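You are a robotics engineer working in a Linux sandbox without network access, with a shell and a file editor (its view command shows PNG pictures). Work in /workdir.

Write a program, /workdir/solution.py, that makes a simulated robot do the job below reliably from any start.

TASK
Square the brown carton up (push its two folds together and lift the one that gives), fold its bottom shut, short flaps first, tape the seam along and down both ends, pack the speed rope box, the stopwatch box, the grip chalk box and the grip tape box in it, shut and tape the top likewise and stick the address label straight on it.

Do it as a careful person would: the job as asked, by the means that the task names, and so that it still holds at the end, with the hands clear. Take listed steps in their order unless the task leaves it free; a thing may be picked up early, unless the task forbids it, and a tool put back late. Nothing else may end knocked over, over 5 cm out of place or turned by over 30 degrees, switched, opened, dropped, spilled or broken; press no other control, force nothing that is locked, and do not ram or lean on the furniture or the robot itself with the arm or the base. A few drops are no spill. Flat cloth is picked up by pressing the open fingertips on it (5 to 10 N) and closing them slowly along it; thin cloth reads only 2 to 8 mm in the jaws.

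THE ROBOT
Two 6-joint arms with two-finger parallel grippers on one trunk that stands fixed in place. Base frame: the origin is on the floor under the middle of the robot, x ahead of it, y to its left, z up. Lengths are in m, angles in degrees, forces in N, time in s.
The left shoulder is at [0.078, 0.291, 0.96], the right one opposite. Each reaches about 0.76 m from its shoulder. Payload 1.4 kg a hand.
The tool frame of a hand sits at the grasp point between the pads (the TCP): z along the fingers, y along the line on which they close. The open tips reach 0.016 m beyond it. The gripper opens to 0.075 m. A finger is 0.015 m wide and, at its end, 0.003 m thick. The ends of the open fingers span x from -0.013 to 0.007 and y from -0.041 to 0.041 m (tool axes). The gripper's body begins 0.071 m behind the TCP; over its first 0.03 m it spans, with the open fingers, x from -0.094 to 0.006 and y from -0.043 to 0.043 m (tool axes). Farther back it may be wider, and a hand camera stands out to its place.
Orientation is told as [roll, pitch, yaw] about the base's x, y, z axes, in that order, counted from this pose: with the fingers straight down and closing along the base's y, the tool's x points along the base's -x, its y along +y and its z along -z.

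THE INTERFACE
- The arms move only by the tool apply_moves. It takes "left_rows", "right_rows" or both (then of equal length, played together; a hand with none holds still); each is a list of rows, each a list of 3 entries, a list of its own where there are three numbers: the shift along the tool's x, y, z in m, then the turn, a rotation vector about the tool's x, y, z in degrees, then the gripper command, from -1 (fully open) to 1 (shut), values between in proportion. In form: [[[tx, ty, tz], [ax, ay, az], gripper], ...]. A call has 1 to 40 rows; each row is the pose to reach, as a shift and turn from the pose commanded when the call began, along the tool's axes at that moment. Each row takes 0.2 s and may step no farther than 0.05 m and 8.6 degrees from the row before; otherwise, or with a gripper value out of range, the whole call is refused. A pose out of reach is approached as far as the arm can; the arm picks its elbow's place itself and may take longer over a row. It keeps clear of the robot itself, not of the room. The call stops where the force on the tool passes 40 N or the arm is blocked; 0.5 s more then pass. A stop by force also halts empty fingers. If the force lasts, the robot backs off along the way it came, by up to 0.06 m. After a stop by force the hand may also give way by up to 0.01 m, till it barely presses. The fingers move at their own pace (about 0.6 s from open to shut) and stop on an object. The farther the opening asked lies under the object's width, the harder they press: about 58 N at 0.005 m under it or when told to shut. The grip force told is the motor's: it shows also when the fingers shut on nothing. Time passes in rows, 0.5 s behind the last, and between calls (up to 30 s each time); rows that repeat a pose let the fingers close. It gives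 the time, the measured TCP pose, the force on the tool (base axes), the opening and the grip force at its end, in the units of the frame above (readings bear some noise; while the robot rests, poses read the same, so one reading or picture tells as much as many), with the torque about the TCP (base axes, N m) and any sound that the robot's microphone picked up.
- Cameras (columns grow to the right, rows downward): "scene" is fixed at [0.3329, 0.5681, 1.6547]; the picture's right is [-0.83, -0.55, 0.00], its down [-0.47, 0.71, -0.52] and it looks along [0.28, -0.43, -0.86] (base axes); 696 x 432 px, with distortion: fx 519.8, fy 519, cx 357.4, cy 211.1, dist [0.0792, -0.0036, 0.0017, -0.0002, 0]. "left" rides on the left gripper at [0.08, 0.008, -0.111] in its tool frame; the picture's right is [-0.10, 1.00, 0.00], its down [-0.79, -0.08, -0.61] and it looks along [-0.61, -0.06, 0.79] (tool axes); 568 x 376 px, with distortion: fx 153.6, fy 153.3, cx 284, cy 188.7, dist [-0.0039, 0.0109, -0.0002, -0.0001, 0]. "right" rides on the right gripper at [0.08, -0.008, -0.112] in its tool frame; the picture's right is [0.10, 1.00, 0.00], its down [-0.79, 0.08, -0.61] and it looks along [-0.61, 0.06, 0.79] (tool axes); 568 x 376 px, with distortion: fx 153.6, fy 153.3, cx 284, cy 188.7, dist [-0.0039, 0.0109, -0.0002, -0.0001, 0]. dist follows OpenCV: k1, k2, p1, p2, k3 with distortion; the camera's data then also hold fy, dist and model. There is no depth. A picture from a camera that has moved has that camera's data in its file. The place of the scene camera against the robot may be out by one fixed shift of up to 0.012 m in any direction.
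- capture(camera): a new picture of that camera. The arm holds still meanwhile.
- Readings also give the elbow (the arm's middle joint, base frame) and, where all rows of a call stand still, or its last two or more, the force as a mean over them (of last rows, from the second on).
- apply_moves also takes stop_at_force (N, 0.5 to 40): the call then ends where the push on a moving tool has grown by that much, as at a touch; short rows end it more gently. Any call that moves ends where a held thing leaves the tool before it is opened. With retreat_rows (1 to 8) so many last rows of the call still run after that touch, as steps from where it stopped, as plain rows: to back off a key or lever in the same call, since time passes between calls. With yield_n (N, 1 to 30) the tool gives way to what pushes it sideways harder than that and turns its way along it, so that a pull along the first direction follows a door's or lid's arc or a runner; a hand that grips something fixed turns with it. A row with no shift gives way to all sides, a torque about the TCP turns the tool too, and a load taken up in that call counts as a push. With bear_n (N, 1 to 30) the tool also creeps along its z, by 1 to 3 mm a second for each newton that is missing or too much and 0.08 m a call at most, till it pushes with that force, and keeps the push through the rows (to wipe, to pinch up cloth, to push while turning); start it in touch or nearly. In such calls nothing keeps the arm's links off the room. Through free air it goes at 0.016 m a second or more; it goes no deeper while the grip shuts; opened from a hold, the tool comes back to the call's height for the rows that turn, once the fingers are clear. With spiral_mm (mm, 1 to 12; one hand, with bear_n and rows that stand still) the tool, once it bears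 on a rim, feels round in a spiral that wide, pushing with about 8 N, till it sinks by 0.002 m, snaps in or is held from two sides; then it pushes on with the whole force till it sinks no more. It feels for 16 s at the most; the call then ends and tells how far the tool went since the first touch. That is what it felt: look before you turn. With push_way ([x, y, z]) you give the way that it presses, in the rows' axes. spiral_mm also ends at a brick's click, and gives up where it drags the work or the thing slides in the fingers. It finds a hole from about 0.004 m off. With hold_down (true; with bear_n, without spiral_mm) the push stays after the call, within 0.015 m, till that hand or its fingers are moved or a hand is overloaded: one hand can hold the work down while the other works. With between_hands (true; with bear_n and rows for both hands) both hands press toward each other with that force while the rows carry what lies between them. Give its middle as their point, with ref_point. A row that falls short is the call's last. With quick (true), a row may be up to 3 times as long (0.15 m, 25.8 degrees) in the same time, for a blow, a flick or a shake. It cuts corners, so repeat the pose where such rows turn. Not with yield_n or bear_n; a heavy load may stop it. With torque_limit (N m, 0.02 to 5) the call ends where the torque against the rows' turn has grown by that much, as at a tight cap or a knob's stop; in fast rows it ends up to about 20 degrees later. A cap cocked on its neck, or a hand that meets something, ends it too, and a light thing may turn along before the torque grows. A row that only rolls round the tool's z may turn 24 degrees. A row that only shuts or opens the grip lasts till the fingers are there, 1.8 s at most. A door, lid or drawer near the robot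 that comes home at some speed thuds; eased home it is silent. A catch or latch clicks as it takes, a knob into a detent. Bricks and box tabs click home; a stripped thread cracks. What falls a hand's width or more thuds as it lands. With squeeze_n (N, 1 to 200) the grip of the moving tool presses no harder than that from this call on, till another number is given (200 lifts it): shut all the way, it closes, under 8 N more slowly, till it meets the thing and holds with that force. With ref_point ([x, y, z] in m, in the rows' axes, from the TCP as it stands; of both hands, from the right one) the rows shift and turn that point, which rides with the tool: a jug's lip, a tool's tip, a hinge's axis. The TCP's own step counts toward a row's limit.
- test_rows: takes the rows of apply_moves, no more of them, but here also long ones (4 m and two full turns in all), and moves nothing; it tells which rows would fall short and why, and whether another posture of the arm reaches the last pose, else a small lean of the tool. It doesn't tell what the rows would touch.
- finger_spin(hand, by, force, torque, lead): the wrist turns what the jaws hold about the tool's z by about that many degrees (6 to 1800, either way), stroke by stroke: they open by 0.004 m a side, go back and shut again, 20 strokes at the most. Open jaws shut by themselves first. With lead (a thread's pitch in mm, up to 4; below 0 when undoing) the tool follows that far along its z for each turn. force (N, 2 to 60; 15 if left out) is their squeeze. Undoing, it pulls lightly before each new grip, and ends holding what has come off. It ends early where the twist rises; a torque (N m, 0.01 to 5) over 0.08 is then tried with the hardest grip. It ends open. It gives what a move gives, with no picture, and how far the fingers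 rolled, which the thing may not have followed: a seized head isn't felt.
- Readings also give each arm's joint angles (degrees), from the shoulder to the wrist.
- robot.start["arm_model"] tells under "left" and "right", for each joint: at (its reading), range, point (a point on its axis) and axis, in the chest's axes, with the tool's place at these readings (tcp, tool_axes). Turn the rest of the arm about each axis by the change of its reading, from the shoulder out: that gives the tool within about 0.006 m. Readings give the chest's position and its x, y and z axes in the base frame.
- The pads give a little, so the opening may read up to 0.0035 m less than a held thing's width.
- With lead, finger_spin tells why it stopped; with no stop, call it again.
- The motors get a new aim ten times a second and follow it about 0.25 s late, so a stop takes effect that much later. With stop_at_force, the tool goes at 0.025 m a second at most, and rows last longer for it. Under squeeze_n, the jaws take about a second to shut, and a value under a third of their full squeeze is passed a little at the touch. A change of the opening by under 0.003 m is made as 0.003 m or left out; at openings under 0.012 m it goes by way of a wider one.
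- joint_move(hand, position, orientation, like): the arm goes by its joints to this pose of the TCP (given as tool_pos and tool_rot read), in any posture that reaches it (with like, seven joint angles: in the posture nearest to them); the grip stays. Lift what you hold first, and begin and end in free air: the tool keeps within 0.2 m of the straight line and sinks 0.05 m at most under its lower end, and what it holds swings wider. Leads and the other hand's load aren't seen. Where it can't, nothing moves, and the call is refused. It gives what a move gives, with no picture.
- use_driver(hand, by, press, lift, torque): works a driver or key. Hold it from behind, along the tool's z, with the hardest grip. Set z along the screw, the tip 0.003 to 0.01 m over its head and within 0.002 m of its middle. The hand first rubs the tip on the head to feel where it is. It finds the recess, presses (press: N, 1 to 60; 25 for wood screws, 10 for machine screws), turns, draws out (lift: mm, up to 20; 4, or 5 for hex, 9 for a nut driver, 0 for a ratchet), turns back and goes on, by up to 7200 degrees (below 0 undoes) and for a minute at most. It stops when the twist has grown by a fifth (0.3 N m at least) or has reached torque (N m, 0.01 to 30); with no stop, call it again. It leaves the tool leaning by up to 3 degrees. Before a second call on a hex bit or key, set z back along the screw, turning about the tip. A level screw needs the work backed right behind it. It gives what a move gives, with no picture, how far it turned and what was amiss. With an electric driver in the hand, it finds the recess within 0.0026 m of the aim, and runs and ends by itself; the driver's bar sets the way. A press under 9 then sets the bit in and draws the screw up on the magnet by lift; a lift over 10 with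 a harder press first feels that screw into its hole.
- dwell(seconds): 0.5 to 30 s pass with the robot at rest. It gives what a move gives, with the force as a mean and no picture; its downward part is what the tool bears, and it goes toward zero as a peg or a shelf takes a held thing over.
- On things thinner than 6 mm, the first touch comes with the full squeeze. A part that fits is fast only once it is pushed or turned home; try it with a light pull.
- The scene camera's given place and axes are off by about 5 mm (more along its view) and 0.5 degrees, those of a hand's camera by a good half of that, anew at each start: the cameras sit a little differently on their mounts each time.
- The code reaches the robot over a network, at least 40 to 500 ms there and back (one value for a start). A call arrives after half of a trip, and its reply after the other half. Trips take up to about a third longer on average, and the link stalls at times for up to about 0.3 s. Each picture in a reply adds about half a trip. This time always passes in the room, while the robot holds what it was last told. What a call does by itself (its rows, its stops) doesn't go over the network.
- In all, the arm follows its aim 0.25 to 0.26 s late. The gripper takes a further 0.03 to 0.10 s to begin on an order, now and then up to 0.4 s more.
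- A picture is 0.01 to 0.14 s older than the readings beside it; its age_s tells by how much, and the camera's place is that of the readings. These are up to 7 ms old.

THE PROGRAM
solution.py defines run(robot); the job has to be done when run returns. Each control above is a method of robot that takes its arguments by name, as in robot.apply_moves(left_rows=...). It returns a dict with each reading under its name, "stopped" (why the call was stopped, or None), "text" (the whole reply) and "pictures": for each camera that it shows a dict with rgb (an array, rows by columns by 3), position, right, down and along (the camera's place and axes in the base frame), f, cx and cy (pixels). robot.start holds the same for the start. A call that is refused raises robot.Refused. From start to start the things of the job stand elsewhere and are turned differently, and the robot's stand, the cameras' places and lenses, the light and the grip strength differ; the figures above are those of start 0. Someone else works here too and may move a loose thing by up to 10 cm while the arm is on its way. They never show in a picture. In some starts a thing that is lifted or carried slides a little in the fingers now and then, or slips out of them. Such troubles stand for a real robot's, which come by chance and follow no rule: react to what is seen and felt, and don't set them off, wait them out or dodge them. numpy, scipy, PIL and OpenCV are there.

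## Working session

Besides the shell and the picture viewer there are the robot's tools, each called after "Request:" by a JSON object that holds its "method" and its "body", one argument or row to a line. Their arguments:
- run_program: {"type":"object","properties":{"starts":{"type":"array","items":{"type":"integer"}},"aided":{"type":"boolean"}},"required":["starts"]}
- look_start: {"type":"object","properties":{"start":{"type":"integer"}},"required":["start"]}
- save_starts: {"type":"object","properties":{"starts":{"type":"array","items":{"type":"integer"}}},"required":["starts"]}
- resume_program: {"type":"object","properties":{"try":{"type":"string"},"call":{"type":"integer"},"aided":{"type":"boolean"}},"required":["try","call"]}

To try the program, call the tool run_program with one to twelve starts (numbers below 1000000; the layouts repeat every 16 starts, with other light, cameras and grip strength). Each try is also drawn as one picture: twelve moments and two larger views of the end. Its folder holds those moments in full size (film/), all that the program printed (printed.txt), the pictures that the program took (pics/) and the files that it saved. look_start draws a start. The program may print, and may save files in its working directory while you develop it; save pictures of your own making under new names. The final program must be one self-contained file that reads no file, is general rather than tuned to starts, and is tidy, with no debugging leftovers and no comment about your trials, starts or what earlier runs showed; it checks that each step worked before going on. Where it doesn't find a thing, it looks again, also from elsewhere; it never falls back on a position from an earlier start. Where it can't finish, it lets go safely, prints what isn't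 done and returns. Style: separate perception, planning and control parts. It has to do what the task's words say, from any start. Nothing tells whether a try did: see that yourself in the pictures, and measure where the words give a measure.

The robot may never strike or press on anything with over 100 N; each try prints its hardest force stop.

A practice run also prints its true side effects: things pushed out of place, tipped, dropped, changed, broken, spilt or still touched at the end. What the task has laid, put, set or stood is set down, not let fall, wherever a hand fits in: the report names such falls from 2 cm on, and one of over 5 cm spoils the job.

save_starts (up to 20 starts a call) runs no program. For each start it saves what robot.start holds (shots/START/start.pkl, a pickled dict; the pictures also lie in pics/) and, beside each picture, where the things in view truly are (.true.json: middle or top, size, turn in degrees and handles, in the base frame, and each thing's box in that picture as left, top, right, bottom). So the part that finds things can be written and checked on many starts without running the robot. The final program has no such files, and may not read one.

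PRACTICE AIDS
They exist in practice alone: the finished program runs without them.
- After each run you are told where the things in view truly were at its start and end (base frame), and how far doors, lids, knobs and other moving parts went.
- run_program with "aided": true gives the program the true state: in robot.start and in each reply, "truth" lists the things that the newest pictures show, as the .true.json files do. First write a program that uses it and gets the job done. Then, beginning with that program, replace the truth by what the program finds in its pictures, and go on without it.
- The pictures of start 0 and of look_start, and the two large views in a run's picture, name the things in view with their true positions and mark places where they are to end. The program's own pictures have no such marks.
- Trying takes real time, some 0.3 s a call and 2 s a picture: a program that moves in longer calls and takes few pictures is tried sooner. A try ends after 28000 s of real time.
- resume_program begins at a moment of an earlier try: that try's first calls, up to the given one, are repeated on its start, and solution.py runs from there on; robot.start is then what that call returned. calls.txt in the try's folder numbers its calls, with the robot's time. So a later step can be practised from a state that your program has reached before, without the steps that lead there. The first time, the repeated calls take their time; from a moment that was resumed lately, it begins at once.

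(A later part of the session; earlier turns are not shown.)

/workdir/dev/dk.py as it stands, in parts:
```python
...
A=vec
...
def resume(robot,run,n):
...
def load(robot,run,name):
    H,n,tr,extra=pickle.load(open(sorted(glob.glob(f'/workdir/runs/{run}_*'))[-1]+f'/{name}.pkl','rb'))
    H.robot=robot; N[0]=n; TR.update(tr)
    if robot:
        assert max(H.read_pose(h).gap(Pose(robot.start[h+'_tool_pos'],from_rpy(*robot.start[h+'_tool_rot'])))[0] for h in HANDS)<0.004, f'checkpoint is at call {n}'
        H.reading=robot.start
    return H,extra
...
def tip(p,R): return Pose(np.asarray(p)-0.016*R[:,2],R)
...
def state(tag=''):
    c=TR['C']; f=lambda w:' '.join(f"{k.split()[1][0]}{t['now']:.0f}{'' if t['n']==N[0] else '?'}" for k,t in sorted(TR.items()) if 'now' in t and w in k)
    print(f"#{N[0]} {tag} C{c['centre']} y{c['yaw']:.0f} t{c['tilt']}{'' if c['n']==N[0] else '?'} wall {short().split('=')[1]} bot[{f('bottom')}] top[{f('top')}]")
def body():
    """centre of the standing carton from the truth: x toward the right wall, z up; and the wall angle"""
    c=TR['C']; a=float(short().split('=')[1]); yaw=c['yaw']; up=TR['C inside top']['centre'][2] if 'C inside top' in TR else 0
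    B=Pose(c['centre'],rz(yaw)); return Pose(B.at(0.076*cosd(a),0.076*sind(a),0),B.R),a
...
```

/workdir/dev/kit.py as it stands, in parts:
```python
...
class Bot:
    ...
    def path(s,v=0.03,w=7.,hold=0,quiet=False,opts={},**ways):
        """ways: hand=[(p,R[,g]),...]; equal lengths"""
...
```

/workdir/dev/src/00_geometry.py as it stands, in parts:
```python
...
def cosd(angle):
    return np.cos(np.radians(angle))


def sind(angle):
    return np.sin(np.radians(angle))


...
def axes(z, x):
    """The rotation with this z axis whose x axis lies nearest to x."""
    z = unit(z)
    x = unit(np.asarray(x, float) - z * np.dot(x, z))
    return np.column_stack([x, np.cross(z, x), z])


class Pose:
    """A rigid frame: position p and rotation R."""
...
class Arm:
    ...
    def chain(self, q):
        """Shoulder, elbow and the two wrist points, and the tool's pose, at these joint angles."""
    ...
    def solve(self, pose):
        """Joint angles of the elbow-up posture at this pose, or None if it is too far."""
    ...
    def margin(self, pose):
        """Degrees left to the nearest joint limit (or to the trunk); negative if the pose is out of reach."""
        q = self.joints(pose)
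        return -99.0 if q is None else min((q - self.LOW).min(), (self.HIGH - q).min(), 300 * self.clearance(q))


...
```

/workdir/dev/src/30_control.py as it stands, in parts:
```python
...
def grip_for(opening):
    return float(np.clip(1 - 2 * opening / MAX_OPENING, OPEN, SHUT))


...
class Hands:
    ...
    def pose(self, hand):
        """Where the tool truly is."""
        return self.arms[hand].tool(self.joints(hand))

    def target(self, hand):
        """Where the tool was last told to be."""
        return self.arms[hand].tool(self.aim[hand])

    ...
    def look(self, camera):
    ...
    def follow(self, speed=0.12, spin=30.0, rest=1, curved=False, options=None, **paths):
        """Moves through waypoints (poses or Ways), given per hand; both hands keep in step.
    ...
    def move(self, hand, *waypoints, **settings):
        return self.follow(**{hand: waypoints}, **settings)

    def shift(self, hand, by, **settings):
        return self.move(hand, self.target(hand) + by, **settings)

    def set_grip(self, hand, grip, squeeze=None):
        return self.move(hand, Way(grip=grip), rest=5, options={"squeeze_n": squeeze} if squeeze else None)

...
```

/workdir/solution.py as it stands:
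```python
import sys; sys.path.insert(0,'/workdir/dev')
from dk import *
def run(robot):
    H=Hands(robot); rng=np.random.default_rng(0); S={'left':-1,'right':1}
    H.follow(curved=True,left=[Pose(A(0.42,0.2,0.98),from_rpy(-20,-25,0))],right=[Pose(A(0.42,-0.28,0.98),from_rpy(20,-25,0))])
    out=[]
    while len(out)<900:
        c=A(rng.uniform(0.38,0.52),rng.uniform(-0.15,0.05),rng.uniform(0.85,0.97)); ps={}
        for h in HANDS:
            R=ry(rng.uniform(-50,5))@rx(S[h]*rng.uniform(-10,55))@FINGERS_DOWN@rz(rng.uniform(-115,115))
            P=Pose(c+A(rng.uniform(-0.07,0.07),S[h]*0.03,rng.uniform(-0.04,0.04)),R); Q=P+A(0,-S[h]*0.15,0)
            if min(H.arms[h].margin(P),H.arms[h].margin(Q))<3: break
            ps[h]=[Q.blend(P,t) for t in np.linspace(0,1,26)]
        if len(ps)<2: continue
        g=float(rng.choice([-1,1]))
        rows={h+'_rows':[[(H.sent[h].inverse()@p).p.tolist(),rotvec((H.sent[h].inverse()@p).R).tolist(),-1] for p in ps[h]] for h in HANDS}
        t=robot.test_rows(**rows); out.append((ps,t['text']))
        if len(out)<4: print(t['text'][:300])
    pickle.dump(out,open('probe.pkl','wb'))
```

```bash
cd /workdir && cat dev/src/10_calibration.py; echo ------; cat runs/041_start9/solution.py; echo -----; cat runs/040_start9/solution.py
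```

```text
# =====================================================================================
# Perception: calibration of the arms from what their cameras see
# =====================================================================================

def gripper_mask(view, arm, opening):
    """True on the pixels of a hand camera that the hand itself covers."""
    camera = View.__new__(View)
    camera.pose, camera.K, camera.dist = arm.mount, view.K, view.dist
    mask = np.zeros(view.rgb.shape[:2], np.uint8)
    solids = [[(x, y, z) for x in (-0.09, -0.002) for y in (-0.05, 0.05) for z in (-0.072, -0.1)],
              [(x, y, z) for x in (-0.075, -0.012) for y in (-0.032, 0.032) for z in (-0.09, -0.16)]]
    for s in (-1, 1):
        inner = s * opening / 2
        solids.append([(x, inner + s * y, 0.017) for x in (-0.008, 0.008) for y in (0, 0.004)]
                      + [(x, inner + s * y, -0.072) for x in (-0.07, 0.002) for y in (0, 0.028)])
    for solid in solids:
        cv2.fillConvexPoly(mask, cv2.convexHull(np.round(camera.project(np.array(solid))).astype(np.int32)), 1)
    return cv2.dilate(mask, np.ones((5, 5), np.uint8)) > 0


def find_features(view):
    """Bearings and descriptors of a picture's SIFT features."""
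    gray = cv2.cvtColor(view.rgb, cv2.COLOR_RGB2GRAY)
    sift = cv2.SIFT_create(1200, 4, 0.015, 10, 1.2, True)
    points, descriptors = sift.detectAndCompute(gray, (~view.hidden).astype(np.uint8))
    if len(points) < 10:
        return np.zeros((0, 3)), np.zeros((0, 128), np.float32)
    return view.bearings([k.pt for k in points]), np.sqrt(descriptors / descriptors.sum(1, keepdims=True))


def match_features(views, most=60):
    """Rows of (view, view, bearing, bearing) for the features that two pictures share."""
    features = [find_features(view) for view in views]
    rng = np.random.default_rng(0)
    rows = []
    for i, (rays_i, descriptors_i) in enumerate(features):
        for j, (rays_j, descriptors_j) in enumerate(features[:i]):
            if min(len(rays_i), len(rays_j)) == 0 or views[i].pose.gap(views[j].pose)[0] < 0.03:
                continue
            likeness = descriptors_i @ descriptors_j.T
            a, b = np.arange(len(rays_i)), likeness.argmax(1)
            mutual = likeness.argmax(0)[b] == a
            best = likeness[a, b]
            likeness[a, b] = 0
            a = a[mutual & (1 - best < 0.55 * (1 - likeness.max(1)))]
            if len(a) >= 8:
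                rows += [(i, j, *rays_i[k], *rays_j[b[k]]) for k in rng.permutation(a)[:most]]
    return np.array(rows).reshape(-1, 8)


def calibrate_arms(arms, views):
    """Sets the joint offsets and camera mounts under which all pictures agree with each other.

    Returns the number of feature pairs that agree."""
    matches = match_features(views)
    first, second = matches[:, 0].astype(int), matches[:, 1].astype(int)
    mounts = {name: arm.mount for name, arm in arms.items()}
    spread = np.r_[np.tile([0.7, 0.8, 0.8, 2.0, 2.5, 2.5] + [0.002] * 3 + [0.25] * 3, 2),
                   np.tile([0.0006] * 3 + [0.12] * 3, len(views))]

    def mount(x, name):
        own = x[12 * HANDS.index(name):]
        return Pose(mounts[name].p + own[6:9], rotation(own[9:12]) @ mounts[name].R)

    def camera(x, k):
        name, slack = views[k].name, x[24 + 6 * k:30 + 6 * k]
        pose = arms[name].nominal(views[k].joints + x[12 * HANDS.index(name):][:6]) @ mount(x, name)
        return Pose(pose.p + slack[:3], rotation(slack[3:]) @ pose.R)

    x = np.zeros(len(spread))
    for scale in np.r_[np.geomspace(0.06, 0.003, 12), [0.003] * 6]:
        poses = [camera(x, k) for k in range(len(views))]
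        motion = np.zeros((len(views), 6, len(x)))
        for k, view in enumerate(views):
            for n in (*(12 * HANDS.index(view.name) + np.arange(12)), *(24 + 6 * k + np.arange(6))):
                moved = camera(x + 0.01 * spread * (np.arange(len(x)) == n), k)
                motion[k, :, n] = 100 * np.r_[moved.p - poses[k].p, np.radians(rotvec(moved.R @ poses[k].R.T))]
        p, R = np.array([c.p for c in poses]), np.array([c.R for c in poses])
        a = np.einsum("nij,nj->ni", R[first], matches[:, 2:5])
        b = np.einsum("nij,nj->ni", R[second], matches[:, 5:8])
        base = p[second] - p[first]
        normal, at_a, at_b = np.cross(a, b), np.cross(b, base), np.cross(base, a)
        size = np.sqrt((at_a ** 2).sum(1) + (at_b ** 2).sum(1))
        error = (normal * base).sum(1) / size
        along = normal - base * ((normal * base).sum(1) / (base ** 2).sum(1))[:, None]
        J = np.zeros((len(matches), len(views), 6))
        J[np.arange(len(matches)), first] = np.hstack([-along, np.cross(a, at_a)]) / size[:, None]
        J[np.arange(len(matches)), second] = np.hstack([along, np.cross(b, at_b)]) / size[:, None]
        J = J.reshape(len(matches), -1) @ motion.reshape(-1, len(x))
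        weight = 1 / (1 + (error / scale) ** 2) ** 2 / (2 * scale) ** 2
        x -= spread * np.linalg.solve(J.T @ (J * weight[:, None]) + np.eye(len(x)), J.T @ (weight * error) + x / spread)
    for name, arm in arms.items():
        arm.offsets, arm.mount = x[12 * HANDS.index(name):][:6].copy(), mount(x, name)
    for k, view in enumerate(views):
        view.pose = camera(x, k)
    return int((abs(error) < 0.005).sum())
------
import sys; sys.path.insert(0,'/workdir/dev')
from dk import *
def run(robot):
    H=resume(robot,'040',81); P=H.target('right')
    B=Pose((0.445,-0.054,0.846),rz(-89)); inw=B.R[:,0]
    def see(tag):
        H.look('left'); state(tag); t=B.local(H.pose('left').at(TIP))-(-0.101,0.076,0.044)
        print('     tip',np.round(t*1e3),'F',np.round(H.exerted('left')@B.R,1))
    def ways(th,M,d=0.076,r=0.052,out=0):
        n=cosd(th)*inw-sind(th)*Z; b=np.interp(th,(0,90,120,150,170),(52,45,22,0,-8))
        p=B.at(-0.101,0.076-d,0.044)+r*(sind(th)*inw+cosd(th)*Z)-(0.005+out)*n
        return dict(left=[Way(tip(p,axes(sind(b)*inw-cosd(b)*Z,-Z-inw)),SHUT,M/r*n)],right=[Way(P,push=-M/r*cosd(th)*inw-2*Z)])
    H.call('dwell',seconds=30); H.call('dwell',seconds=30); see('held')
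    H.follow(speed=0.04,**ways(75,0)); H.follow(**ways(45,0,out=0.03)); see('free')
    H.follow(speed=0.05,**ways(50,0.05)); H.follow(speed=0.05,**ways(70,0.15))
    for th in (90,105,120,135,150):
        H.follow(speed=0.04,rest=3,**ways(th,0.25)); see(th)
    for th in (130,110,90,70): H.follow(speed=0.05,**ways(th,0))
    H.follow(**ways(60,0,out=0.03)); see('free')
-----
import sys; sys.path.insert(0,'/workdir/dev')
from dk import *
from an13 import tool,onedge
def run(robot):
    H=resume(robot,'038',61); P=H.target('right')
    B=Pose((0.521-0.076,-0.057,0.846),rz(-91)); inw=B.R[:,0]
    def see(tag):
        H.look('left'); state(tag); t=B.local(H.pose('left').at(TIP))-(-0.101,0.076,0.044)
        print('     tip',np.round(t*1e3),'F',np.round(H.exerted('left')@B.R,1))
    def ways(th,M,d,r=0.064,out=0):
        n=cosd(th)*inw-sind(th)*Z; b=np.interp(th,(0,90,120),(52,45,30))
        p=B.at(-0.101,0.076-d,0.044)+r*(sind(th)*inw+cosd(th)*Z)-(0.005+out)*n
        return dict(left=[Way(tip(p,axes(sind(b)*inw-cosd(b)*Z,-Z)),SHUT,M/r*n)],right=[Way(P,push=-M/r*cosd(th)*inw-2*Z)])
    H.follow(curved=True,**ways(0,0,0.03,0.1,0.06)); H.follow(speed=0.06,**ways(0,0,0.03,out=0.015))
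    for th,M,d,r in ((5,.15,.03,.064),(14,.25,.03,.064),(22,.25,.035,.064),(32,.2,.045,.062),(45,.2,.06,.06),(60,.2,.076,.058),(75,.2,.076,.055),(90,.2,.076,.05),(105,.2,.076,.05)):
        H.follow(speed=0.03,rest=3,**ways(th,M,d,r)); see(th)
    for th in (90,75,60): H.follow(speed=0.04,rest=3,**ways(th,0,0.076,0.05)); see(('back',th))
    H.follow(**ways(45,0,0.076,0.05,0.04)); see('free');  H.call('dwell',seconds=15); see('15s')
```

View /workdir/start0/pics/000_scene.png

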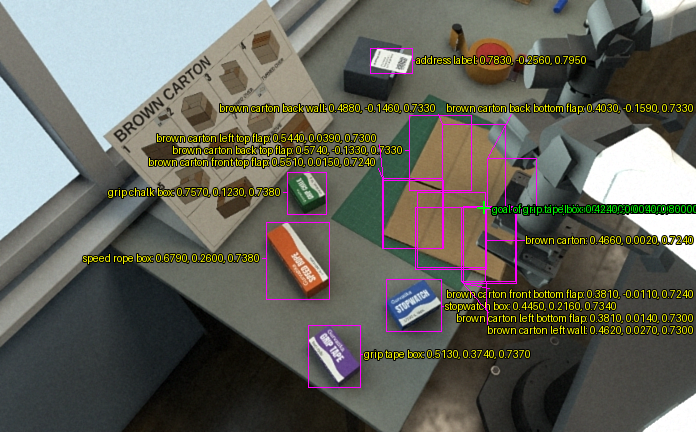

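```bash
cd /workdir && cat runs/025_start9/solution.py; echo ----; cat runs/033_start9/solution.py; echo ----; cat runs/020_start9/solution.py; echo; echo ----; cat runs/044_start9/solution.py; ls v
```

```text
import sys; sys.path.insert(0,'/workdir/dev')
from dk import *
def run(robot):
    H,e=load(robot,'010','sq')
    C=Pose(TR['C']['centre'],rz(TR['C']['yaw'])); C.p[2]=0.722
    def way(a,F,out=0):
        d=C.R@A(0.2+0.15*cosd(a),0,0.15*sind(a)); d=unit(unit(d)+0.4*Z)
        c=C.at(0.1+(0.152+out)*cosd(a)+0.003+out,0,0.005+(0.152+out)*sind(a)); R=from_rpy(-9,-10-np.clip(a-96,0,30)*0.7,0); at=A(0,0.005,0.004)
        return Way(Pose(c-R@at,R),push=-F*d,at=at)
    H.move('right',way(102,3),speed=0.04)
    H.move('left',Way(push=FREE),Way(H.target('left')+A(0,0.06,0.07)),H.target('left')+A(-0.05,0.25,0.2))
    H.move('right',*[way(a,3) for a in np.linspace(102,130,7)[1:]],speed=0.04,rest=3); H.look('right'); print(short())
    for a in (120,110,100,90):
        H.move('right',way(a+5,0,0.004),way(a,0,0.004),speed=0.04,rest=3); H.look('right'); print('  back',a,short())
    H.shift('right',A(0,-0.05,0.04),speed=0.08); H.look('right'); print(short()); H.call('dwell',seconds=10); H.look('right'); print(short())
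----
import sys; sys.path.insert(0,'/workdir/dev')
from dk import *
from an13 import tool,onedge
def run(robot):
    H=resume(robot,'025',38); a=79.6; h='right'
    C=Pose(TR['C']['centre'],rz(TR['C']['yaw'])); C.p[2]=0.722
    T0=Pose(C.at(0.146*cosd(a),0,0.002+0.146*sind(a)-0.073),C.R)
    g=lambda T,bend,depth=0.055: tool(T,bend,0.0,30,1,depth)
    P=g(T0,45); back=-C.R[:,1]
    H.move(h,Way(P+0.04*back+0.06*Z-0.12*Y,OPEN),P+0.04*back-0.015*Z,curved=True); H.move(h,P-0.015*Z,speed=0.06); H.look(h); carton()
    H.move(h,Way(P,grip_for(0.03)),speed=0.04); H.set_grip(h,SHUT,20); show(H,h); H.look(h); carton(); H.look('left')
    H.load[h]=(0.7,A(0,0,0))
    e0=T0.at(0,0.123,0); e0[2]=0.722; yaw=-90; e1=A(0.45-0.075,-0.06,0.722)
    def T(phi,t,lift): return onedge(e0+t*(e1-e0)+lift*Z,C.yaw+t*(yaw-C.yaw),phi)
    for phi,t,lift,bend,f in ((20,0.3,0,30,0),(33,0.7,0.005,15,0),(33,1,0.005,10,0),(35,1,0,10,1),(50,1,0,0,2),(65,1,0,0,2),(80,1,0,0,1)):
        H.move(h,Way(g(T(phi,t,lift),bend),push=-f*Z),speed=0.08,rest=2); H.look('scene'); print(phi,T(phi,t,lift).at(0,0,-0.073),end=''); carton()
    show(H,h); H.load[h]=None
    H.move(h,*[Way(grip=grip_for(w),push=FREE) for w in (0.015,0.03,0.045,0.06,0.075)],rest=2); H.look('scene'); carton()
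    H.move(h,g(T(84,1,0),0,0.11),speed=0.06); H.look(h); H.look('left'); H.look('scene'); carton()
----
import sys; sys.path.insert(0,'/workdir/dev')
from dk import *
def run(robot):
    H,e=load(robot,'012','sq'); a=63.7
    C=Pose(TR['C']['centre'],rz(TR['C']['yaw'])); C.p[2]=0.722
    h=0.15*sind(a); T0=Pose(C.at(0.075*cosd(a),0,h/2+0.002),C.R)
    grip={}; at={}
    for hand,s,beta in (('right',1,45),('left',-1,35)):
        R=rz(90)@ry(-55)@from_rpy(s*beta,0,0); at[hand]=A(0,s*0.041,0.012)
        grip[hand]=Pose(A(s*0.102+0.025/np.tan(np.radians(a)),-0.025,0.025)-R@at[hand],R)
        print(hand,lowest(T0@grip[hand]),H.arms[hand].margin(T0@grip[hand]))
    S={'right':1,'left':-1}
    def ways(T,f,out=0,up=0): return {k:[Way((T@(grip[k]+A(S[k]*out,0,0)))+up*Z,OPEN,-S[k]*f*T.R[:,0],at[k])] for k in HANDS}
    H.shift('right',A(0,-0.03,0.06))
    H.follow(curved=True,**ways(T0,0,0.04,0.1)); H.follow(**ways(T0,0,0.02),speed=0.08); H.follow(**ways(T0,0,0),speed=0.04); H.follow(**ways(T0,7),rest=3); show(H); H.look('right'); print(short())
    def T(phi,lift=0.012):
        p=T0.p+(A(0.42,-0.04,0)-T0.p)*phi/90; p[2]=0.722+0.123*sind(phi)+(h/2+0.002)*cosd(phi)+lift
        return Pose(p,T0.R@rx(-phi))
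    for seq in ((0,15,30),(45,60),(75,90)):
        w=[ways(T(p),7) for p in seq]; H.follow(speed=0.06,rest=2,**{k:[x[k][0] for x in w] for k in HANDS}); show(H); H.look('right'); print(short(),T(seq[-1]).at(-0.033,0,-h/2)); H.look('scene')
    H.follow(**ways(T(90,0),7),speed=0.03,rest=2); H.look('right'); print(short())
    H.follow(**ways(T(90,0),0),rest=2); H.follow(**ways(T(90,0),0,0.025),speed=0.04); H.look('right'); print(short()); H.follow(**ways(T(90,0),0,0.06,0.1)); H.look('left'); H.look('right'); H.look('scene'); carton()
    save('up',H)

----
import sys; sys.path.insert(0,'/workdir/dev')
from dk import *
def run(robot):
    H=Hands(robot); rng=np.random.default_rng(0); S={'left':-1,'right':1}
    H.follow(curved=True,left=[Pose(A(0.42,0.2,0.98),from_rpy(-20,-25,0))],right=[Pose(A(0.42,-0.28,0.98),from_rpy(20,-25,0))])
    out=[]
    while len(out)<900:
        c=A(rng.uniform(0.38,0.52),rng.uniform(-0.15,0.05),rng.uniform(0.85,0.97)); ps={}
        for h in HANDS:
            R=ry(rng.uniform(-50,5))@rx(S[h]*rng.uniform(-10,55))@FINGERS_DOWN@rz(rng.uniform(-115,115))
            P=Pose(c+A(rng.uniform(-0.07,0.07),S[h]*0.03,rng.uniform(-0.04,0.04)),R); Q=P+A(0,-S[h]*0.15,0)
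            if min(H.arms[h].margin(P),H.arms[h].margin(Q))<3: break
            ps[h]=[Q.blend(P,t) for t in np.linspace(0,1,26)]
        if len(ps)<2: continue
        g=float(rng.choice([-1,1]))
        rows={h+'_rows':[[(H.sent[h].inverse()@p).p.tolist(),rotvec((H.sent[h].inverse()@p).R).tolist(),-1] for p in ps[h]] for h in HANDS}
        t=robot.test_rows(**rows); out.append((ps,t['text']))
        if len(out)<4: print(t['text'][:300])
    pickle.dump(out,open('probe.pkl','wb'))
a.png
b.png
sc0.png
sc1.png
sc2.png
sc3.png
```

```bash
cd /workdir && cat > dev/an14.py <<'EOF'
import sys,re; sys.path.insert(0,'/workdir/dev')
from dk import *
from scipy.optimize import minimize
D=pickle.load(open('/workdir/runs/044_start9/probe.pkl','rb'))
arms={h:Arm(h) for h in HANDS}
from collections import Counter
print(Counter(re.sub(r'[\d.]+','#',t)[:110] for _,t in D).most_common(6))
S=[]
for ps,t in D:
    m=re.findall(r'row (\d+): the arm would meet the other arm',t)
    first=min(map(int,m))-1 if m else None
    if 'short' in t and first is None: continue
    S.append((ps,first))
print(len(S),sum(f is None for _,f in S),sum(f==0 for _,f in S))
pickle.dump(S,open('/workdir/dev/probeS.pkl','wb'))
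EOF
python3 dev/an14.py
```

```text
[('every row is in reach', 680), ('left hand would fall short: row # (row #: the arm would meet the other arm; short by # m and # degrees; anothe', 179), ('right hand would fall short: row # (row #: the arm would meet the other arm; short by # m and # degrees; anoth', 39), ('left hand would fall short: row #, # (row #: the arm would meet the other arm; short by # m and # degrees; ano', 1), ('left hand would fall short: row #, #, # (row #: the arm would meet the other arm; short by # m and # degrees; ', 1)]
900 680 0
```

```bash
cd /workdir && cat > dev/an15.py <<'EOF'
import sys,re; sys.path.insert(0,'/workdir/dev')
from dk import *
from scipy.optimize import minimize
S=pickle.load(open('/workdir/dev/probeS.pkl','rb')); arms={h:Arm(h) for h in HANDS}
rows=[]
for ps,f in S:
    for k,lab in ([(25,1)] if f is None else [(f-1,1),(f,-1)]):
        r=[]
        for h in HANDS:
            q=arms[h].solve(ps[h][k]); pts,T=arms[h].chain(q); r.append((np.array(pts),T.p,T.R))
        rows.append((r,lab))
lab=np.array([l for _,l in rows])
P=[np.array([r[i][0] for r,_ in rows]) for i in (0,1)]; Tp=[np.array([r[i][1] for r,_ in rows]) for i in (0,1)]; TR_=[np.array([r[i][2] for r,_ in rows]) for i in (0,1)]
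# spheres: arm ones (t along elbow->wrist, cuff) and tool ones (x,|y|,z,r)
x0=np.r_[[0.045,0.045,0.045,0.045,0.04], [-0.044,0,-0.13,0.04], [-0.044,0.035,-0.087,0.03],[-0.075,0.035,-0.087,0.025],[-0.015,0.035,-0.087,0.025],[0.08,0,-0.125,0.025],[0.03,0,-0.125,0.015],[-0.025,0.045,-0.045,0.02],[0,0.04,0.0,0.012]]
def spheres(x,i):
    e,w,c=P[i][:,1],P[i][:,2],P[i][:,3]
    pts=[e+t*(w-e) for t in (0.25,0.5,0.75,1)]+[c]; rad=list(x[:5])
    for s in x[5:].reshape(-1,4):
        for sg in ((1,-1) if abs(x0[5:].reshape(-1,4)[(len(rad)*0)][1])>=0 else (1,)):
            pts.append(Tp[i]+TR_[i]@A(s[0],sg*s[1],s[2])); rad.append(s[3])
    return np.stack(pts,1),np.array(rad)
def dist(x):
    a,ra=spheres(x,0); b,rb=spheres(x,1)
    d=np.linalg.norm(a[:,:,None]-b[:,None],axis=-1)-ra[:,None]-rb[None]
    return d.reshape(len(a),-1)
def res(x):
    d=dist(x).min(1)
    return np.r_[np.maximum(0.002-lab*d,0),0.03*(x-x0)]
d=dist(x0).min(1); print('init',np.percentile(d[lab<0],[0,5,50,95,100]),np.percentile(d[lab>0],[0,1,5]))
x=least_squares(res,x0,loss='soft_l1',f_scale=0.004,max_nfev=40).x
d=dist(x).min(1); print('fit',np.percentile(d[lab<0],[0,5,50,95,100]),np.percentile(d[lab>0],[0,1,5]))
print(x[:5]); print(x[5:].reshape(-1,4))
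from collections import Counter
n=len(spheres(x,0)[1]); print(Counter(tuple(sorted((k//n,k%n))) for k in dist(x)[lab<0].argmin(1).tolist()).most_common(12))
EOF
python3 dev/an15.py
```

```text
init [-0.0495 -0.0428 -0.0238  0.0081  0.0376] [-0.0756 -0.0664 -0.0564]
fit [-0.0154 -0.0078  0.0036  0.0161  0.0383] [-0.0159 -0.0099 -0.0048]
[ 0.045   0.0212  0.0177 -0.0006  0.006 ]
[[-0.0177 -0.0268 -0.134   0.0015]
 [-0.0456  0.0348 -0.0838  0.0033]
 [-0.1218  0.0747 -0.0697  0.0124]
 [-0.0322  0.0628 -0.1007  0.0051]
 [ 0.1088 -0.0206 -0.0983  0.005 ]
 [ 0.0057 -0.0182 -0.1047  0.0039]
 [-0.052   0.0446 -0.0267  0.0104]
 [-0.0085  0.0313 -0.0007  0.0073]]
[((17, 18), 14), ((17, 19), 11), ((17, 20), 9), ((18, 19), 9), ((16, 18), 9), ((18, 18), 8), ((8, 18), 7), ((18, 20), 7), ((15, 18), 7), ((4, 9), 6), ((19, 19), 5), ((9, 17), 5)]
```

```bash
cd /workdir && cat >> dev/dk.py <<'EOF'

def balls(arm,P,opening=0.0):
    q=arm.solve(P); (s,e,w,c),T=arm.chain(q); o=opening/2
    pts=[e+t*(w-e) for t in (0,0.25,0.5,0.75,1)]+[(w+c)/2,c]; r=[0.045,0.04,0.04,0.04,0.042,0.042,0.042]
    for x,y,z,rr in ((-0.044,0,-0.13,0.034),(-0.075,0.038,-0.087,0.022),(-0.015,0.038,-0.087,0.022),(0.082,0,-0.122,0.027),(0.035,0,-0.125,0.015),(-0.045,o+0.012,-0.058,0.018),(-0.012,o+0.012,-0.055,0.016),(-0.015,o+0.007,-0.025,0.016),(-0.002,o+0.002,0.005,0.009)):
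        for sg in ((1,-1) if y else (1,)): pts.append(T.at(x,sg*y,z)); r.append(rr)
    return np.array(pts),np.array(r)
ARMS={h:Arm(h) for h in HANDS}
def between(PL,PR,oL=0,oR=0,which=False):
    a,ra=balls(ARMS['left'],PL,oL); b,rb=balls(ARMS['right'],PR,oR)
    d=np.linalg.norm(a[:,None]-b[None],axis=-1)-ra[:,None]-rb[None]
    return (round(d.min(),3),divmod(int(d.argmin()),len(b))) if which else d.min()
EOF
cat > dev/an16.py <<'EOF'
import sys; sys.path.insert(0,'/workdir/dev')
from dk import *
for n in (93,95,97,98,99):
    H=resume(None,'041',n); print(n,between(H.pose('left'),H.pose('right'),which=True))
def pinch(B,s,side,w0,lam,depth=0.055):
    return B@Pose((s*w0,side*0.076,0.048+depth),axes((-s*sind(lam),0,-cosd(lam)),(s,0,0)))
def fold(B,s,th,d=0,r=0.052):
    inw=-s*B.R[:,0]; b=np.interp(th,(0,90,130),(52,45,33)); n=cosd(th)*inw-sind(th)*Z
    return tip(B.at(s*0.101,d,0.044)+r*(sind(th)*inw+cosd(th)*Z)-0.005*n,axes(sind(b)*inw-cosd(b)*Z,-Z-inw))
for yaw in (-90,-75,-60):
  B=Pose((0.46,-0.06,0.846),rz(yaw))
  for s,h,o in ((1,'right','left'),(-1,'left','right')):
    print(yaw,h,'fold margins',[round(ARMS[o].margin(fold(B,-s,t))) for t in (0,45,90,130)])
    for side in (1,-1):
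      r=[]
      for w0,lam in ((0,30),(0,45),(0.04,30),(0.04,45)):
        P=pinch(B,s,side,w0,lam); m=ARMS[h].margin(P)
        try: c=min(between(*((fold(B,-s,t),P)[::s])) for t in (0,45,90,130))
        except Exception: c=-1
        r.append((w0,lam,round(m),round(c*1e3)))
      print('   side',side,r)
EOF
python3 dev/an16.py; grep -n "!!" runs/041_start9/printed.txt | cut -c1-200
```

```text
93 (np.float64(0.017), (8, 14))
95 (np.float64(0.013), (8, 14))
97 (np.float64(0.012), (8, 14))
98 (np.float64(0.012), (8, 14))
9:   !! 94 apply_moves None ['left hand out of reach, approached as far as the arm can: row 2 (row 2: the arm would meet the other arm; short by 0.006 m and 8.0 degrees)']
10:   !! 96 joint_move stopped (left hand): the arm was blocked (forearm on the other arm); the commanded pose is now the measured one ['stops so far: 1', 'stopped (left hand): the arm was blocked (fo
13:   !! 98 apply_moves stopped in row 1 (left hand): the arm was blocked (forearm on the other arm); the commanded pose is now the measured one ['stops so far: 2', 'stopped in row 1 (left hand): the 
14:   !! 100 joint_move None ['stops so far: 2']
17:   !! 102 apply_moves None ['the left forearm leant on something, up to 19 N', 'stops so far: 2']
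20:   !! 104 apply_moves None ['the left forearm leant on something, up to 17 N', 'stops so far: 2']
21:   !! 105 apply_moves None ['stops so far: 2']
22:   !! 106 apply_moves None ['stops so far: 2']
23:   !! 107 apply_moves None ['stops so far: 2']
24:   !! 108 apply_moves None ['stops so far: 2']Traceback (most recent call last):
  File "/workdir/dev/an16.py", line 4, in <module>
    H=resume(None,'041',n); print(n,between(H.pose('left'),H.pose('right'),which=True))
  File "/workdir/dev/dk.py", line 26, in resume
    k,b=pickle.load(f)
        ~~~~~~~~~~~^^^
EOFError: Ran out of input
```

```bash
cd /workdir && sed -i 's/for n in (93,95,97,98,99)/for n in (93,96,98)/' dev/an16.py && python3 dev/an16.py; cat > /tmp/a.py <<'EOF'
import sys; sys.path.insert(0,'/workdir/dev')
from dk import *
from collections import Counter
S=pickle.load(open('/workdir/dev/probeS.pkl','rb'))
ok=[between(ps['left'][25],ps['right'][25],.075,.075,True) for ps,f in S if f is None]
print(np.percentile([o[0] for o in ok],[0,5,25,50]),Counter(o[1] for o in ok if o[0]<-0.015).most_common(8))
no=[between(ps['left'][f],ps['right'][f],.075,.075,True) for ps,f in S if f is not None]
print(np.percentile([o[0] for o in no],[0,5,50,95,100]),Counter(o[1] for o in no if o[0]>0).most_common(8))
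EOF
python3 /tmp/a.py
```

```text
93 (np.float64(0.017), (8, 14))
96 (np.float64(0.012), (8, 14))
98 (np.float64(0.012), (8, 14))
-90 right fold margins [40, 45, 49, 42]
   side 1 [(0, 30, -99, -1000), (0, 45, 17, 29), (0.04, 30, -99, -1000), (0.04, 45, 15, 66)]
   side -1 [(0, 30, 34, 19), (0, 45, 47, 29), (0.04, 30, 32, 52), (0.04, 45, 42, 66)]
-90 left fold margins [22, 30, 39, 39]
   side 1 [(0, 30, -99, -1000), (0, 45, -99, -1000), (0.04, 30, -99, -1000), (0.04, 45, -99, -1000)]
   side -1 [(0, 30, 32, 19), (0, 45, 53, 29), (0.04, 30, 34, 52), (0.04, 45, 52, 66)]
-75 right fold margins [50, 55, 59, 55]
   side 1 [(0, 30, -99, -1000), (0, 45, -99, -1000), (0.04, 30, -99, -1000), (0.04, 45, -99, -1000)]
   side -1 [(0, 30, 22, 19), (0, 45, 26, 29), (0.04, 30, 19, 52), (0.04, 45, 19, 66)]
-75 left fold margins [-12, 2, 15, 22]
   side 1 [(0, 30, -99, -1000), (0, 45, 28, 29), (0.04, 30, -99, -1000), (0.04, 45, 43, 66)]
   side -1 [(0, 30, 37, 19), (0, 45, 63, 29), (0.04, 30, 41, 52), (0.04, 45, 60, 66)]
-60 right fold margins [55, 59, 59, 59]
   side 1 [(0, 30, -99, -1000), (0, 45, -99, -1000), (0.04, 30, -99, -1000), (0.04, 45, -99, -1000)]
   side -1 [(0, 30, 10, 19), (0, 45, 4, 29), (0.04, 30, 5, 52), (0.04, 45, -4, 66)]
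-60 left fold margins [-99, -99, -18, 3]
   side 1 [(0, 30, -99, -1000), (0, 45, 49, -1000), (0.04, 30, 30, -1000), (0.04, 45, 59, -1000)]
   side -1 [(0, 30, 38, -1000), (0, 45, 56, -1000), (0.04, 30, 44, -1000), (0.04, 45, 51, -1000)]
[-0.077 -0.056 -0.037 -0.026] [((6, 12), 18), ((6, 6), 17), ((7, 12), 14), ((7, 8), 13), ((7, 7), 12), ((7, 6), 12), ((11, 7), 11), ((7, 10), 10)]
[-0.039 -0.032 -0.02   0.007  0.039] [((9, 8), 3), ((9, 6), 2), ((6, 12), 1), ((9, 18), 1), ((19, 21), 1), ((8, 6), 1), ((9, 10), 1), ((12, 10), 1)]
```

```bash
cd /workdir && cat > dev/fl.py <<'EOF'
from dk import *
SG={'left':-1,'right':1}; OTHER={'left':'right','right':'left'}
def pinch(B,h,side,w0=0.04,lam=45,depth=0.055):
    s=SG[h]; return B@Pose((s*w0,side*0.076,0.048+depth),axes((-s*sind(lam),0,-cosd(lam)),(s,0,0)))
def fold(B,h,th,d=0,r=0.052,out=0):
    s=SG[h]; inw=-s*B.R[:,0]; b=np.interp(th,(0,90,130,150),(52,45,33,20)); n=cosd(th)*inw-sind(th)*Z
    return tip(B.at(s*0.101,d,0.044)+r*(sind(th)*inw+cosd(th)*Z)-(0.005+out)*n,axes(sind(b)*inw-cosd(b)*Z,-Z-inw)),n
def take(H,B,h,side,**k):
    P=pinch(B,h,side,**k); H.move(h,Way(P+0.06*Z,OPEN,FREE),curved=True); H.move(h,P,speed=0.06,rest=2); H.set_grip(h,SHUT,20); H.move(h,Way(push=-2*Z))
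def leave(H,h):
    H.move(h,*[Way(grip=grip_for(w),push=FREE) for w in (0.015,0.03,0.045,0.06)],rest=2); H.shift(h,0.06*Z,speed=0.08)
def crease(H,B,h,seq,see=None):
    o=OTHER[h]; P=H.target(o)
    def ways(th,M,d=0,r=0.052,out=0):
        T,n=fold(B,h,th,d,r,out)
        return {h:[Way(T,SHUT,M/r*n)],o:[Way(P,push=-M/r*(n-n[2]*Z)-2*Z)]}
    th=seq[0][0]
    H.follow(curved=True,**ways(th,0,seq[0][2],0.1 if th<30 else 0.05,0.06)); H.follow(speed=0.06,**ways(th,0,*seq[0][2:],out=0.015))
    for a in seq:
        H.follow(speed=0.04,rest=2,**ways(*a))
        if see and a[0]>=90: H.look(h); state(a[0])
    for th in (110,90,75): H.follow(speed=0.05,**ways(th,0))
    H.follow(**ways(70,0,out=0.06)); H.look(h); state('free')
EOF
cat > solution.py <<'EOF'
import sys; sys.path.insert(0,'/workdir/dev')
from fl import *
def run(robot):
    H=resume(robot,'041',93)
    B=Pose((0.445,-0.054,0.846),rz(-89))
    H.follow(speed=0.05,left=[Way(fold(B,'left',th,out=o)[0],push=FREE) for th,o in ((90,0),(70,0),(60,0.06))],right=[Way(push=-2*Z)]*3)
    take(H,B,'left',-1); H.look('left'); state('front taken'); leave(H,'right'); H.shift('right',A(-0.03,-0.12,0))
    B,a=body(); print(B.p,B.yaw,a); B=Pose(H.pose('left').p,rz(-89)); B=Pose(B.at(0.04,0.076,0),B.R); B.p[2]=0.846; print(B.p)
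    crease(H,B,'right',[(0,0,0,.064),(8,.15,0,.064),(16,.25,0,.064),(32,.22,0,.062),(60,.22,0,.058),(90,.22,0,.052),(110,.25,0,.05),(125,.25,0,.05),(140,.25,0,.05)],True)
    take(H,B,'right',-1); leave(H,'left'); H.shift('left',A(0,0.08,0.02))
    crease(H,B,'left',[(62,0,0,.055),(75,.2,0,.055),(90,.22,0,.052),(110,.25,0,.05),(125,.25,0,.05),(140,.25,0,.05)],True)
    H.look('scene')
EOF
python3 dev/mock.py
```

```text
 None ['']
   !! 95 apply_moves None ['']
   !! 96 apply_moves None ['']
   !! 97 apply_moves None ['']
   !! 98 apply_moves None ['']
   !! 99 capture None ['']
#99 front taken C[0.369, -0.052, 0.846] y-89 t90? wall 87.5 bot[b2? f-2? l111? r-0?] top[b1? f1? l0? r0?]
   !! 100 apply_moves None ['']

for w in (0.015,0.03,0.045,0.06)],rest=2); H.shift(h,0.06*Z,speed=0.08)
                                                                                          ~~~~~~~^^^^^^^^^^^^^^^^^^^^^
  File "/workdir/dev/src/30_control.py", line 168, in shift
    return self.move(hand, self.target(hand) + by, **settings)
           ~~~~~~~~~^^^^^^^^^^^^^^^^^^^^^^^^^^^^^^^^^^^^^^^^^^
  File "/workdir/dev/src/30_control.py", line 165, in move
    return self.follow(**{hand: waypoints}, **settings)
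           ~~~~~~~~~~~^^^^^^^^^^^^^^^^^^^^^^^^^^^^^^^^^
  File "/workdir/dev/src/30_control.py", line 144, in follow
    q = self.reach(hand, pose) if way.pose else q_before
        ~~~~~~~~~~^^^^^^^^^^^^
  File "/workdir/dev/src/30_control.py", line 161, in reach
    raise Failed(f"the {hand} hand cannot reach {np.round(pose.p, 3).tolist()}")
sol.Failed: the right hand cannot reach [0.519, -0.06, 1.011]
```

```bash
cd /workdir && python3 - <<'EOF'
s=open('dev/fl.py').read()
s=s.replace("H.shift(h,0.06*Z,speed=0.08)","P=H.target(h); H.move(h,Pose(P.p+0.05*Z+A(-0.01,-0.02*SG[h],0),ry(-12)@P.R),speed=0.08)")
open('dev/fl.py','w').write(s)
EOF
sed -i 's/extra=\[l for l in o\[.text.\].split(.\\n.) if not/extra=[l for l in o["text"].split("\\n") if l and not/' dev/dk.py; python3 dev/mock.py
```

```text
mock ok, calls 147 clock 269.2
```

Request:
{"method": "resume_program", "body": {
  "try": "041_start9",
  "call": 93,
  "aided": true
}}

```text
start 9: the program ran to its end; ended at 285 s after 54 calls; force stops 0; side effects: pp carton front bottom is still touched; picture: runs/045_start9/film.png
truly, at the start (base frame, m): brown carton middle [0.385, 0.005, 0.724], turned -90.0 degrees; speed rope box middle [0.447, 0.346, 0.738], turned 101.0 degrees; brown carton inside top [0.343, 0.005, 0.8], turned -90.0 degrees; stopwatch box middle [0.315, 0.2, 0.734], turned 3.0 degrees; grip chalk box middle [0.476, 0.181, 0.738], turned 15.0 degrees; grip tape box middle [0.598, 0.126, 0.737], turned -85.0 degrees; address label middle [0.586, -0.26, 0.795], turned -90.0 degrees; red tape gun middle [0.414, -0.426, 0.749], turned 10.0 degrees; brown carton left bottom flap middle [0.303, 0.03, 0.73], turned to 0.0 degrees (shut 90.0, open 0.0); brown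 carton left wall middle [0.385, 0.03, 0.73], turned to 2.0 degrees (shut 90.0, open 0.0); brown carton front bottom flap middle [0.299, 0.005, 0.724], turned to 0.0 degrees (shut 90.0, open 0.0); brown carton left top flap middle [0.467, 0.03, 0.73], turned to 0.0 degrees (shut 90.0, open 0.0); brown carton front top flap middle [0.471, 0.005, 0.724], turned to 0.0 degrees (shut 90.0, open 0.0); brown carton right bottom flap middle [0.303, -0.17, 0.726], turned to -0.0 degrees (shut 90.0, open 0.0); game ball middle [0.305, -0.715, 0.733], turned 90.0 degrees; brown carton right wall middle [0.385, -0.17, 0.726], turned to 2.0 degrees (shut 90.0, open 0.0)
truly, at the end (base frame, m): brown carton middle [0.364, -0.05, 0.846], turned -90.0 degrees; speed rope box middle [0.447, 0.346, 0.738], turned 101.0 degrees; brown carton inside top [0.441, -0.05, 0.888], turned -90.0 degrees; stopwatch box middle [0.315, 0.2, 0.734], turned 3.0 degrees; grip chalk box middle [0.476, 0.181, 0.738], turned 15.0 degrees; grip tape box middle [0.598, 0.126, 0.737], turned -85.0 degrees; brown carton front bottom flap middle [0.364, -0.05, 0.932], turned to 0.3 degrees (shut 90.0, open 0.0); brown carton left bottom flap middle [0.44, 0.012, 0.897], turned to 79.9 degrees (shut 90.0, open 0.0); brown carton right bottom flap middle [0.441, -0.149, 0.928], turned to 7.7 degrees (shut 90.0, open 0.0); brown carton back bottom flap middle [0.519, -0.055, 0.932], turned to -1.4 degrees (shut 90.0, open 0.0); brown carton left wall middle [0.441, 0.049, 0.846], turned to 88.0 degrees (shut 90.0, open 0.0); brown carton right wall middle [0.441, -0.154, 0.846], turned to 88.0 degrees (shut 90.0, open 0.0); brown carton back wall middle [0.518, -0.055, 0.846], turned to 92.0 degrees (shut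 90.0, open 0.0); brown carton front top flap middle [0.365, -0.05, 0.76], turned to 0.8 degrees (shut 90.0, open 0.0); brown carton left top flap middle [0.441, 0.049, 0.764], turned to 0.0 degrees (shut 90.0, open 0.0); brown carton back top flap middle [0.517, -0.055, 0.76], turned to 1.2 degrees (shut 90.0, open 0.0)
truly, parts that move: brown carton left bottom flap turns from 90 (shut) to 0 (open) degrees: 0 at the start, 0 to 140.7 on the way, 79.9 at the end; brown carton left wall turns from 90 (shut) to 0 (open) degrees: 2 at the start, 2 to 95 on the way, 88 at the end; brown carton front bottom flap turns from 90 (shut) to 0 (open) degrees: 0 at the start, -1.5 to 1.7 on the way, 0.3 at the end; brown carton left top flap turns from 90 (shut) to 0 (open) degrees: 0 at the start, 0 to 0 on the way, 0 at the end; brown carton front top flap turns from 90 (shut) to 0 (open) degrees: 0 at the start, -1.2 to 1.1 on the way, 0.8 at the end; brown carton right bottom flap turns from 90 (shut) to 0 (open) degrees: -0 at the start, -0 to 21.2 on the way, 7.7 at the end; brown carton right wall turns from 90 (shut) to 0 (open) degrees: 2 at the start, 2 to 95 on the way, 88 at the end; brown carton back bottom flap turns from 90 (shut) to 0 (open) degrees: 2.4 at the start, -4.8 to 2.8 on the way, -1.4 at the end
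#99 front taken C[0.37, -0.05, 0.846] y-89 t90 wall 87.2 bot[b3 f0 l64 r-0] top[b1 f1 l0 r0?]
[ 0.446  -0.0523  0.846 ] -89.0 87.3
[ 0.4431 -0.0543  0.846 ]
#111 90 C[0.374, -0.046, 0.846] y-86 t90 wall 95.0 bot[b-5 f1 l61 r8] top[b1 f-0 l0 r0]
#113 110 C[0.374, -0.046, 0.846] y-86 t90 wall 94.9 bot[b-5 f1 l61 r11] top[b1 f-0 l0 r0]
#115 125 C[0.374, -0.045, 0.846] y-86 t90 wall 94.8 bot[b-4 f1 l61 r15] top[b2 f-1 l0 r0]
#117 140 C[0.375, -0.045, 0.846] y-86 t90 wall 94.8 bot[b-4 f1 l61 r21] top[b2 f-1 l0 r0]
#122 free C[0.373, -0.049, 0.848] y-87 t90 wall 91.2 bot[b-2 f1 l61 r8] top[b1 f1 l0 r0]
#135 90 C[0.365, -0.051, 0.846] y-91 t90 wall 87.4 bot[b-1 f-0 l100 r8] top[b1 f1 l0 r0?]
#137 110 C[0.365, -0.051, 0.846] y-91 t90 wall 87.4 bot[b-1 f0 l121 r8] top[b1 f1 l0 r0?]
#139 125 C[0.365, -0.051, 0.846] y-91 t90 wall 93.4 bot[b-1 f0 l135 r8] top[b1 f1 l0 r0?]
#141 140 C[0.364, -0.051, 0.846] y-90 t90 wall 93.8 bot[b-1 f0 l141 r8] top[b1 f1 l0 r0?]
#146 free C[0.364, -0.05, 0.846] y-90 t90 wall 88.0 bot[b-1 f0 l80 r8] top[b1? f1 l0 r0]
```

```bash
cd /workdir && cat > solution.py <<'EOF'
import sys; sys.path.insert(0,'/workdir/dev')
from fl import *
def run(robot):
    H=resume(robot,'045',147)
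    B=Pose((0.441,-0.052,0.846),rz(-90))
    take(H,B,'left',-1); H.look('left'); state('front taken'); leave(H,'right'); H.shift('right',A(0,-0.1,0))
    crease(H,B,'right',[(5,0,-.046,.064),(10,.15,-.046,.064),(18,.25,-.046,.064),(32,.22,-.04,.062),(45,.22,-.035,.06),(60,.22,-.02,.058),(90,.22,0,.052),(110,.25,0,.05),(125,.25,0,.05),(140,.25,0,.05)],True)
    H.look('scene')
EOF
python3 dev/mock.py
```

```text
mock ok, calls 177 clock 321.9
```

Request:
{"method": "resume_program", "body": {
  "try": "045_start9",
  "call": 147,
  "aided": true
}}

```text
start 9: the program ran to its end; ended at 331 s after 30 calls; force stops 0; side effects: pp carton front bottom is still touched; picture: runs/046_start9/film.png
truly, at the start (base frame, m): brown carton middle [0.385, 0.005, 0.724], turned -90.0 degrees; speed rope box middle [0.447, 0.346, 0.738], turned 101.0 degrees; brown carton inside top [0.343, 0.005, 0.8], turned -90.0 degrees; stopwatch box middle [0.315, 0.2, 0.734], turned 3.0 degrees; grip chalk box middle [0.476, 0.181, 0.738], turned 15.0 degrees; grip tape box middle [0.598, 0.126, 0.737], turned -85.0 degrees; address label middle [0.586, -0.26, 0.795], turned -90.0 degrees; red tape gun middle [0.414, -0.426, 0.749], turned 10.0 degrees; brown carton left bottom flap middle [0.303, 0.03, 0.73], turned to 0.0 degrees (shut 90.0, open 0.0); brown carton left wall middle [0.385, 0.03, 0.73], turned to 2.0 degrees (shut 90.0, open 0.0); brown carton front bottom flap middle [0.299, 0.005, 0.724], turned to 0.0 degrees (shut 90.0, open 0.0); brown carton left top flap middle [0.467, 0.03, 0.73], turned to 0.0 degrees (shut 90.0, open 0.0); brown carton front top flap middle [0.471, 0.005, 0.724], turned to 0.0 degrees (shut 90.0, open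 0.0); brown carton right bottom flap middle [0.303, -0.17, 0.726], turned to -0.0 degrees (shut 90.0, open 0.0); game ball middle [0.305, -0.715, 0.733], turned 90.0 degrees; brown carton right wall middle [0.385, -0.17, 0.726], turned to 2.0 degrees (shut 90.0, open 0.0)
truly, at the end (base frame, m): brown carton middle [0.368, -0.05, 0.846], turned -89.0 degrees; speed rope box middle [0.447, 0.346, 0.738], turned 101.0 degrees; brown carton inside top [0.445, -0.049, 0.888], turned -89.0 degrees; stopwatch box middle [0.315, 0.2, 0.734], turned 3.0 degrees; grip chalk box middle [0.476, 0.181, 0.738], turned 15.0 degrees; grip tape box middle [0.598, 0.126, 0.737], turned -85.0 degrees; brown carton front bottom flap middle [0.368, -0.05, 0.932], turned to 0.4 degrees (shut 90.0, open 0.0); brown carton left bottom flap middle [0.443, 0.012, 0.897], turned to 79.9 degrees (shut 90.0, open 0.0); brown carton right bottom flap middle [0.447, -0.117, 0.896], turned to 81.2 degrees (shut 90.0, open 0.0); brown carton back bottom flap middle [0.523, -0.055, 0.932], turned to -1.4 degrees (shut 90.0, open 0.0); brown carton left wall middle [0.444, 0.049, 0.846], turned to 87.4 degrees (shut 90.0, open 0.0); brown carton right wall middle [0.446, -0.154, 0.846], turned to 87.4 degrees (shut 90.0, open 0.0); brown carton back wall middle [0.522, -0.055, 0.846], turned to 92.6 degrees (shut 90.0, open 0.0); brown carton front top flap middle [0.367, -0.05, 0.76], turned to -1.0 degrees (shut 90.0, open 0.0); brown carton left top flap middle [0.444, 0.05, 0.764], turned to 0.0 degrees (shut 90.0, open 0.0); brown carton right top flap middle [0.446, -0.154, 0.764], turned to 0.0 degrees (shut 90.0, open 0.0)
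truly, parts that move: brown carton left bottom flap turns from 90 (shut) to 0 (open) degrees: 0 at the start, 0 to 140.7 on the way, 79.9 at the end; brown carton left wall turns from 90 (shut) to 0 (open) degrees: 2 at the start, 2 to 95 on the way, 87.4 at the end; brown carton front bottom flap turns from 90 (shut) to 0 (open) degrees: 0 at the start, -1.5 to 1.7 on the way, 0.4 at the end; brown carton left top flap turns from 90 (shut) to 0 (open) degrees: 0 at the start, 0 to 0 on the way, 0 at the end; brown carton front top flap turns from 90 (shut) to 0 (open) degrees: 0 at the start, -1.2 to 1.1 on the way, -1 at the end; brown carton right bottom flap turns from 90 (shut) to 0 (open) degrees: -0 at the start, -0 to 150.6 on the way, 81.2 at the end; brown carton right wall turns from 90 (shut) to 0 (open) degrees: 2 at the start, 2 to 95 on the way, 87.4 at the end; brown carton back bottom flap turns from 90 (shut) to 0 (open) degrees: 2.4 at the start, -4.8 to 2.8 on the way, -1.4 at the end
#152 front taken C[0.365, -0.05, 0.846] y-90 t90 wall 87.4 bot[b-1 f0 l80 r8] top[b1 f1 l0 r0?]
#165 90 C[0.368, -0.05, 0.846] y-89 t90 wall 87.4 bot[b-1 f0 l80 r86] top[b2 f-1 l0? r0]
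#167 110 C[0.369, -0.05, 0.846] y-89 t90 wall 87.4 bot[b-1 f0 l80 r112] top[b2 f-1 l0? r0]
#169 125 C[0.368, -0.05, 0.846] y-89 t90 wall 87.4 bot[b-1 f0 l80 r133] top[b2 f-1 l0? r0]
#171 140 C[0.368, -0.05, 0.846] y-89 t90 wall 87.4 bot[b-1 f0 l80 r151] top[b2 f-1 l0? r0]
#176 free C[0.368, -0.05, 0.846] y-89 t90 wall 87.4 bot[b-1 f0 l80 r81] top[b2? f-1 l0 r0]
```

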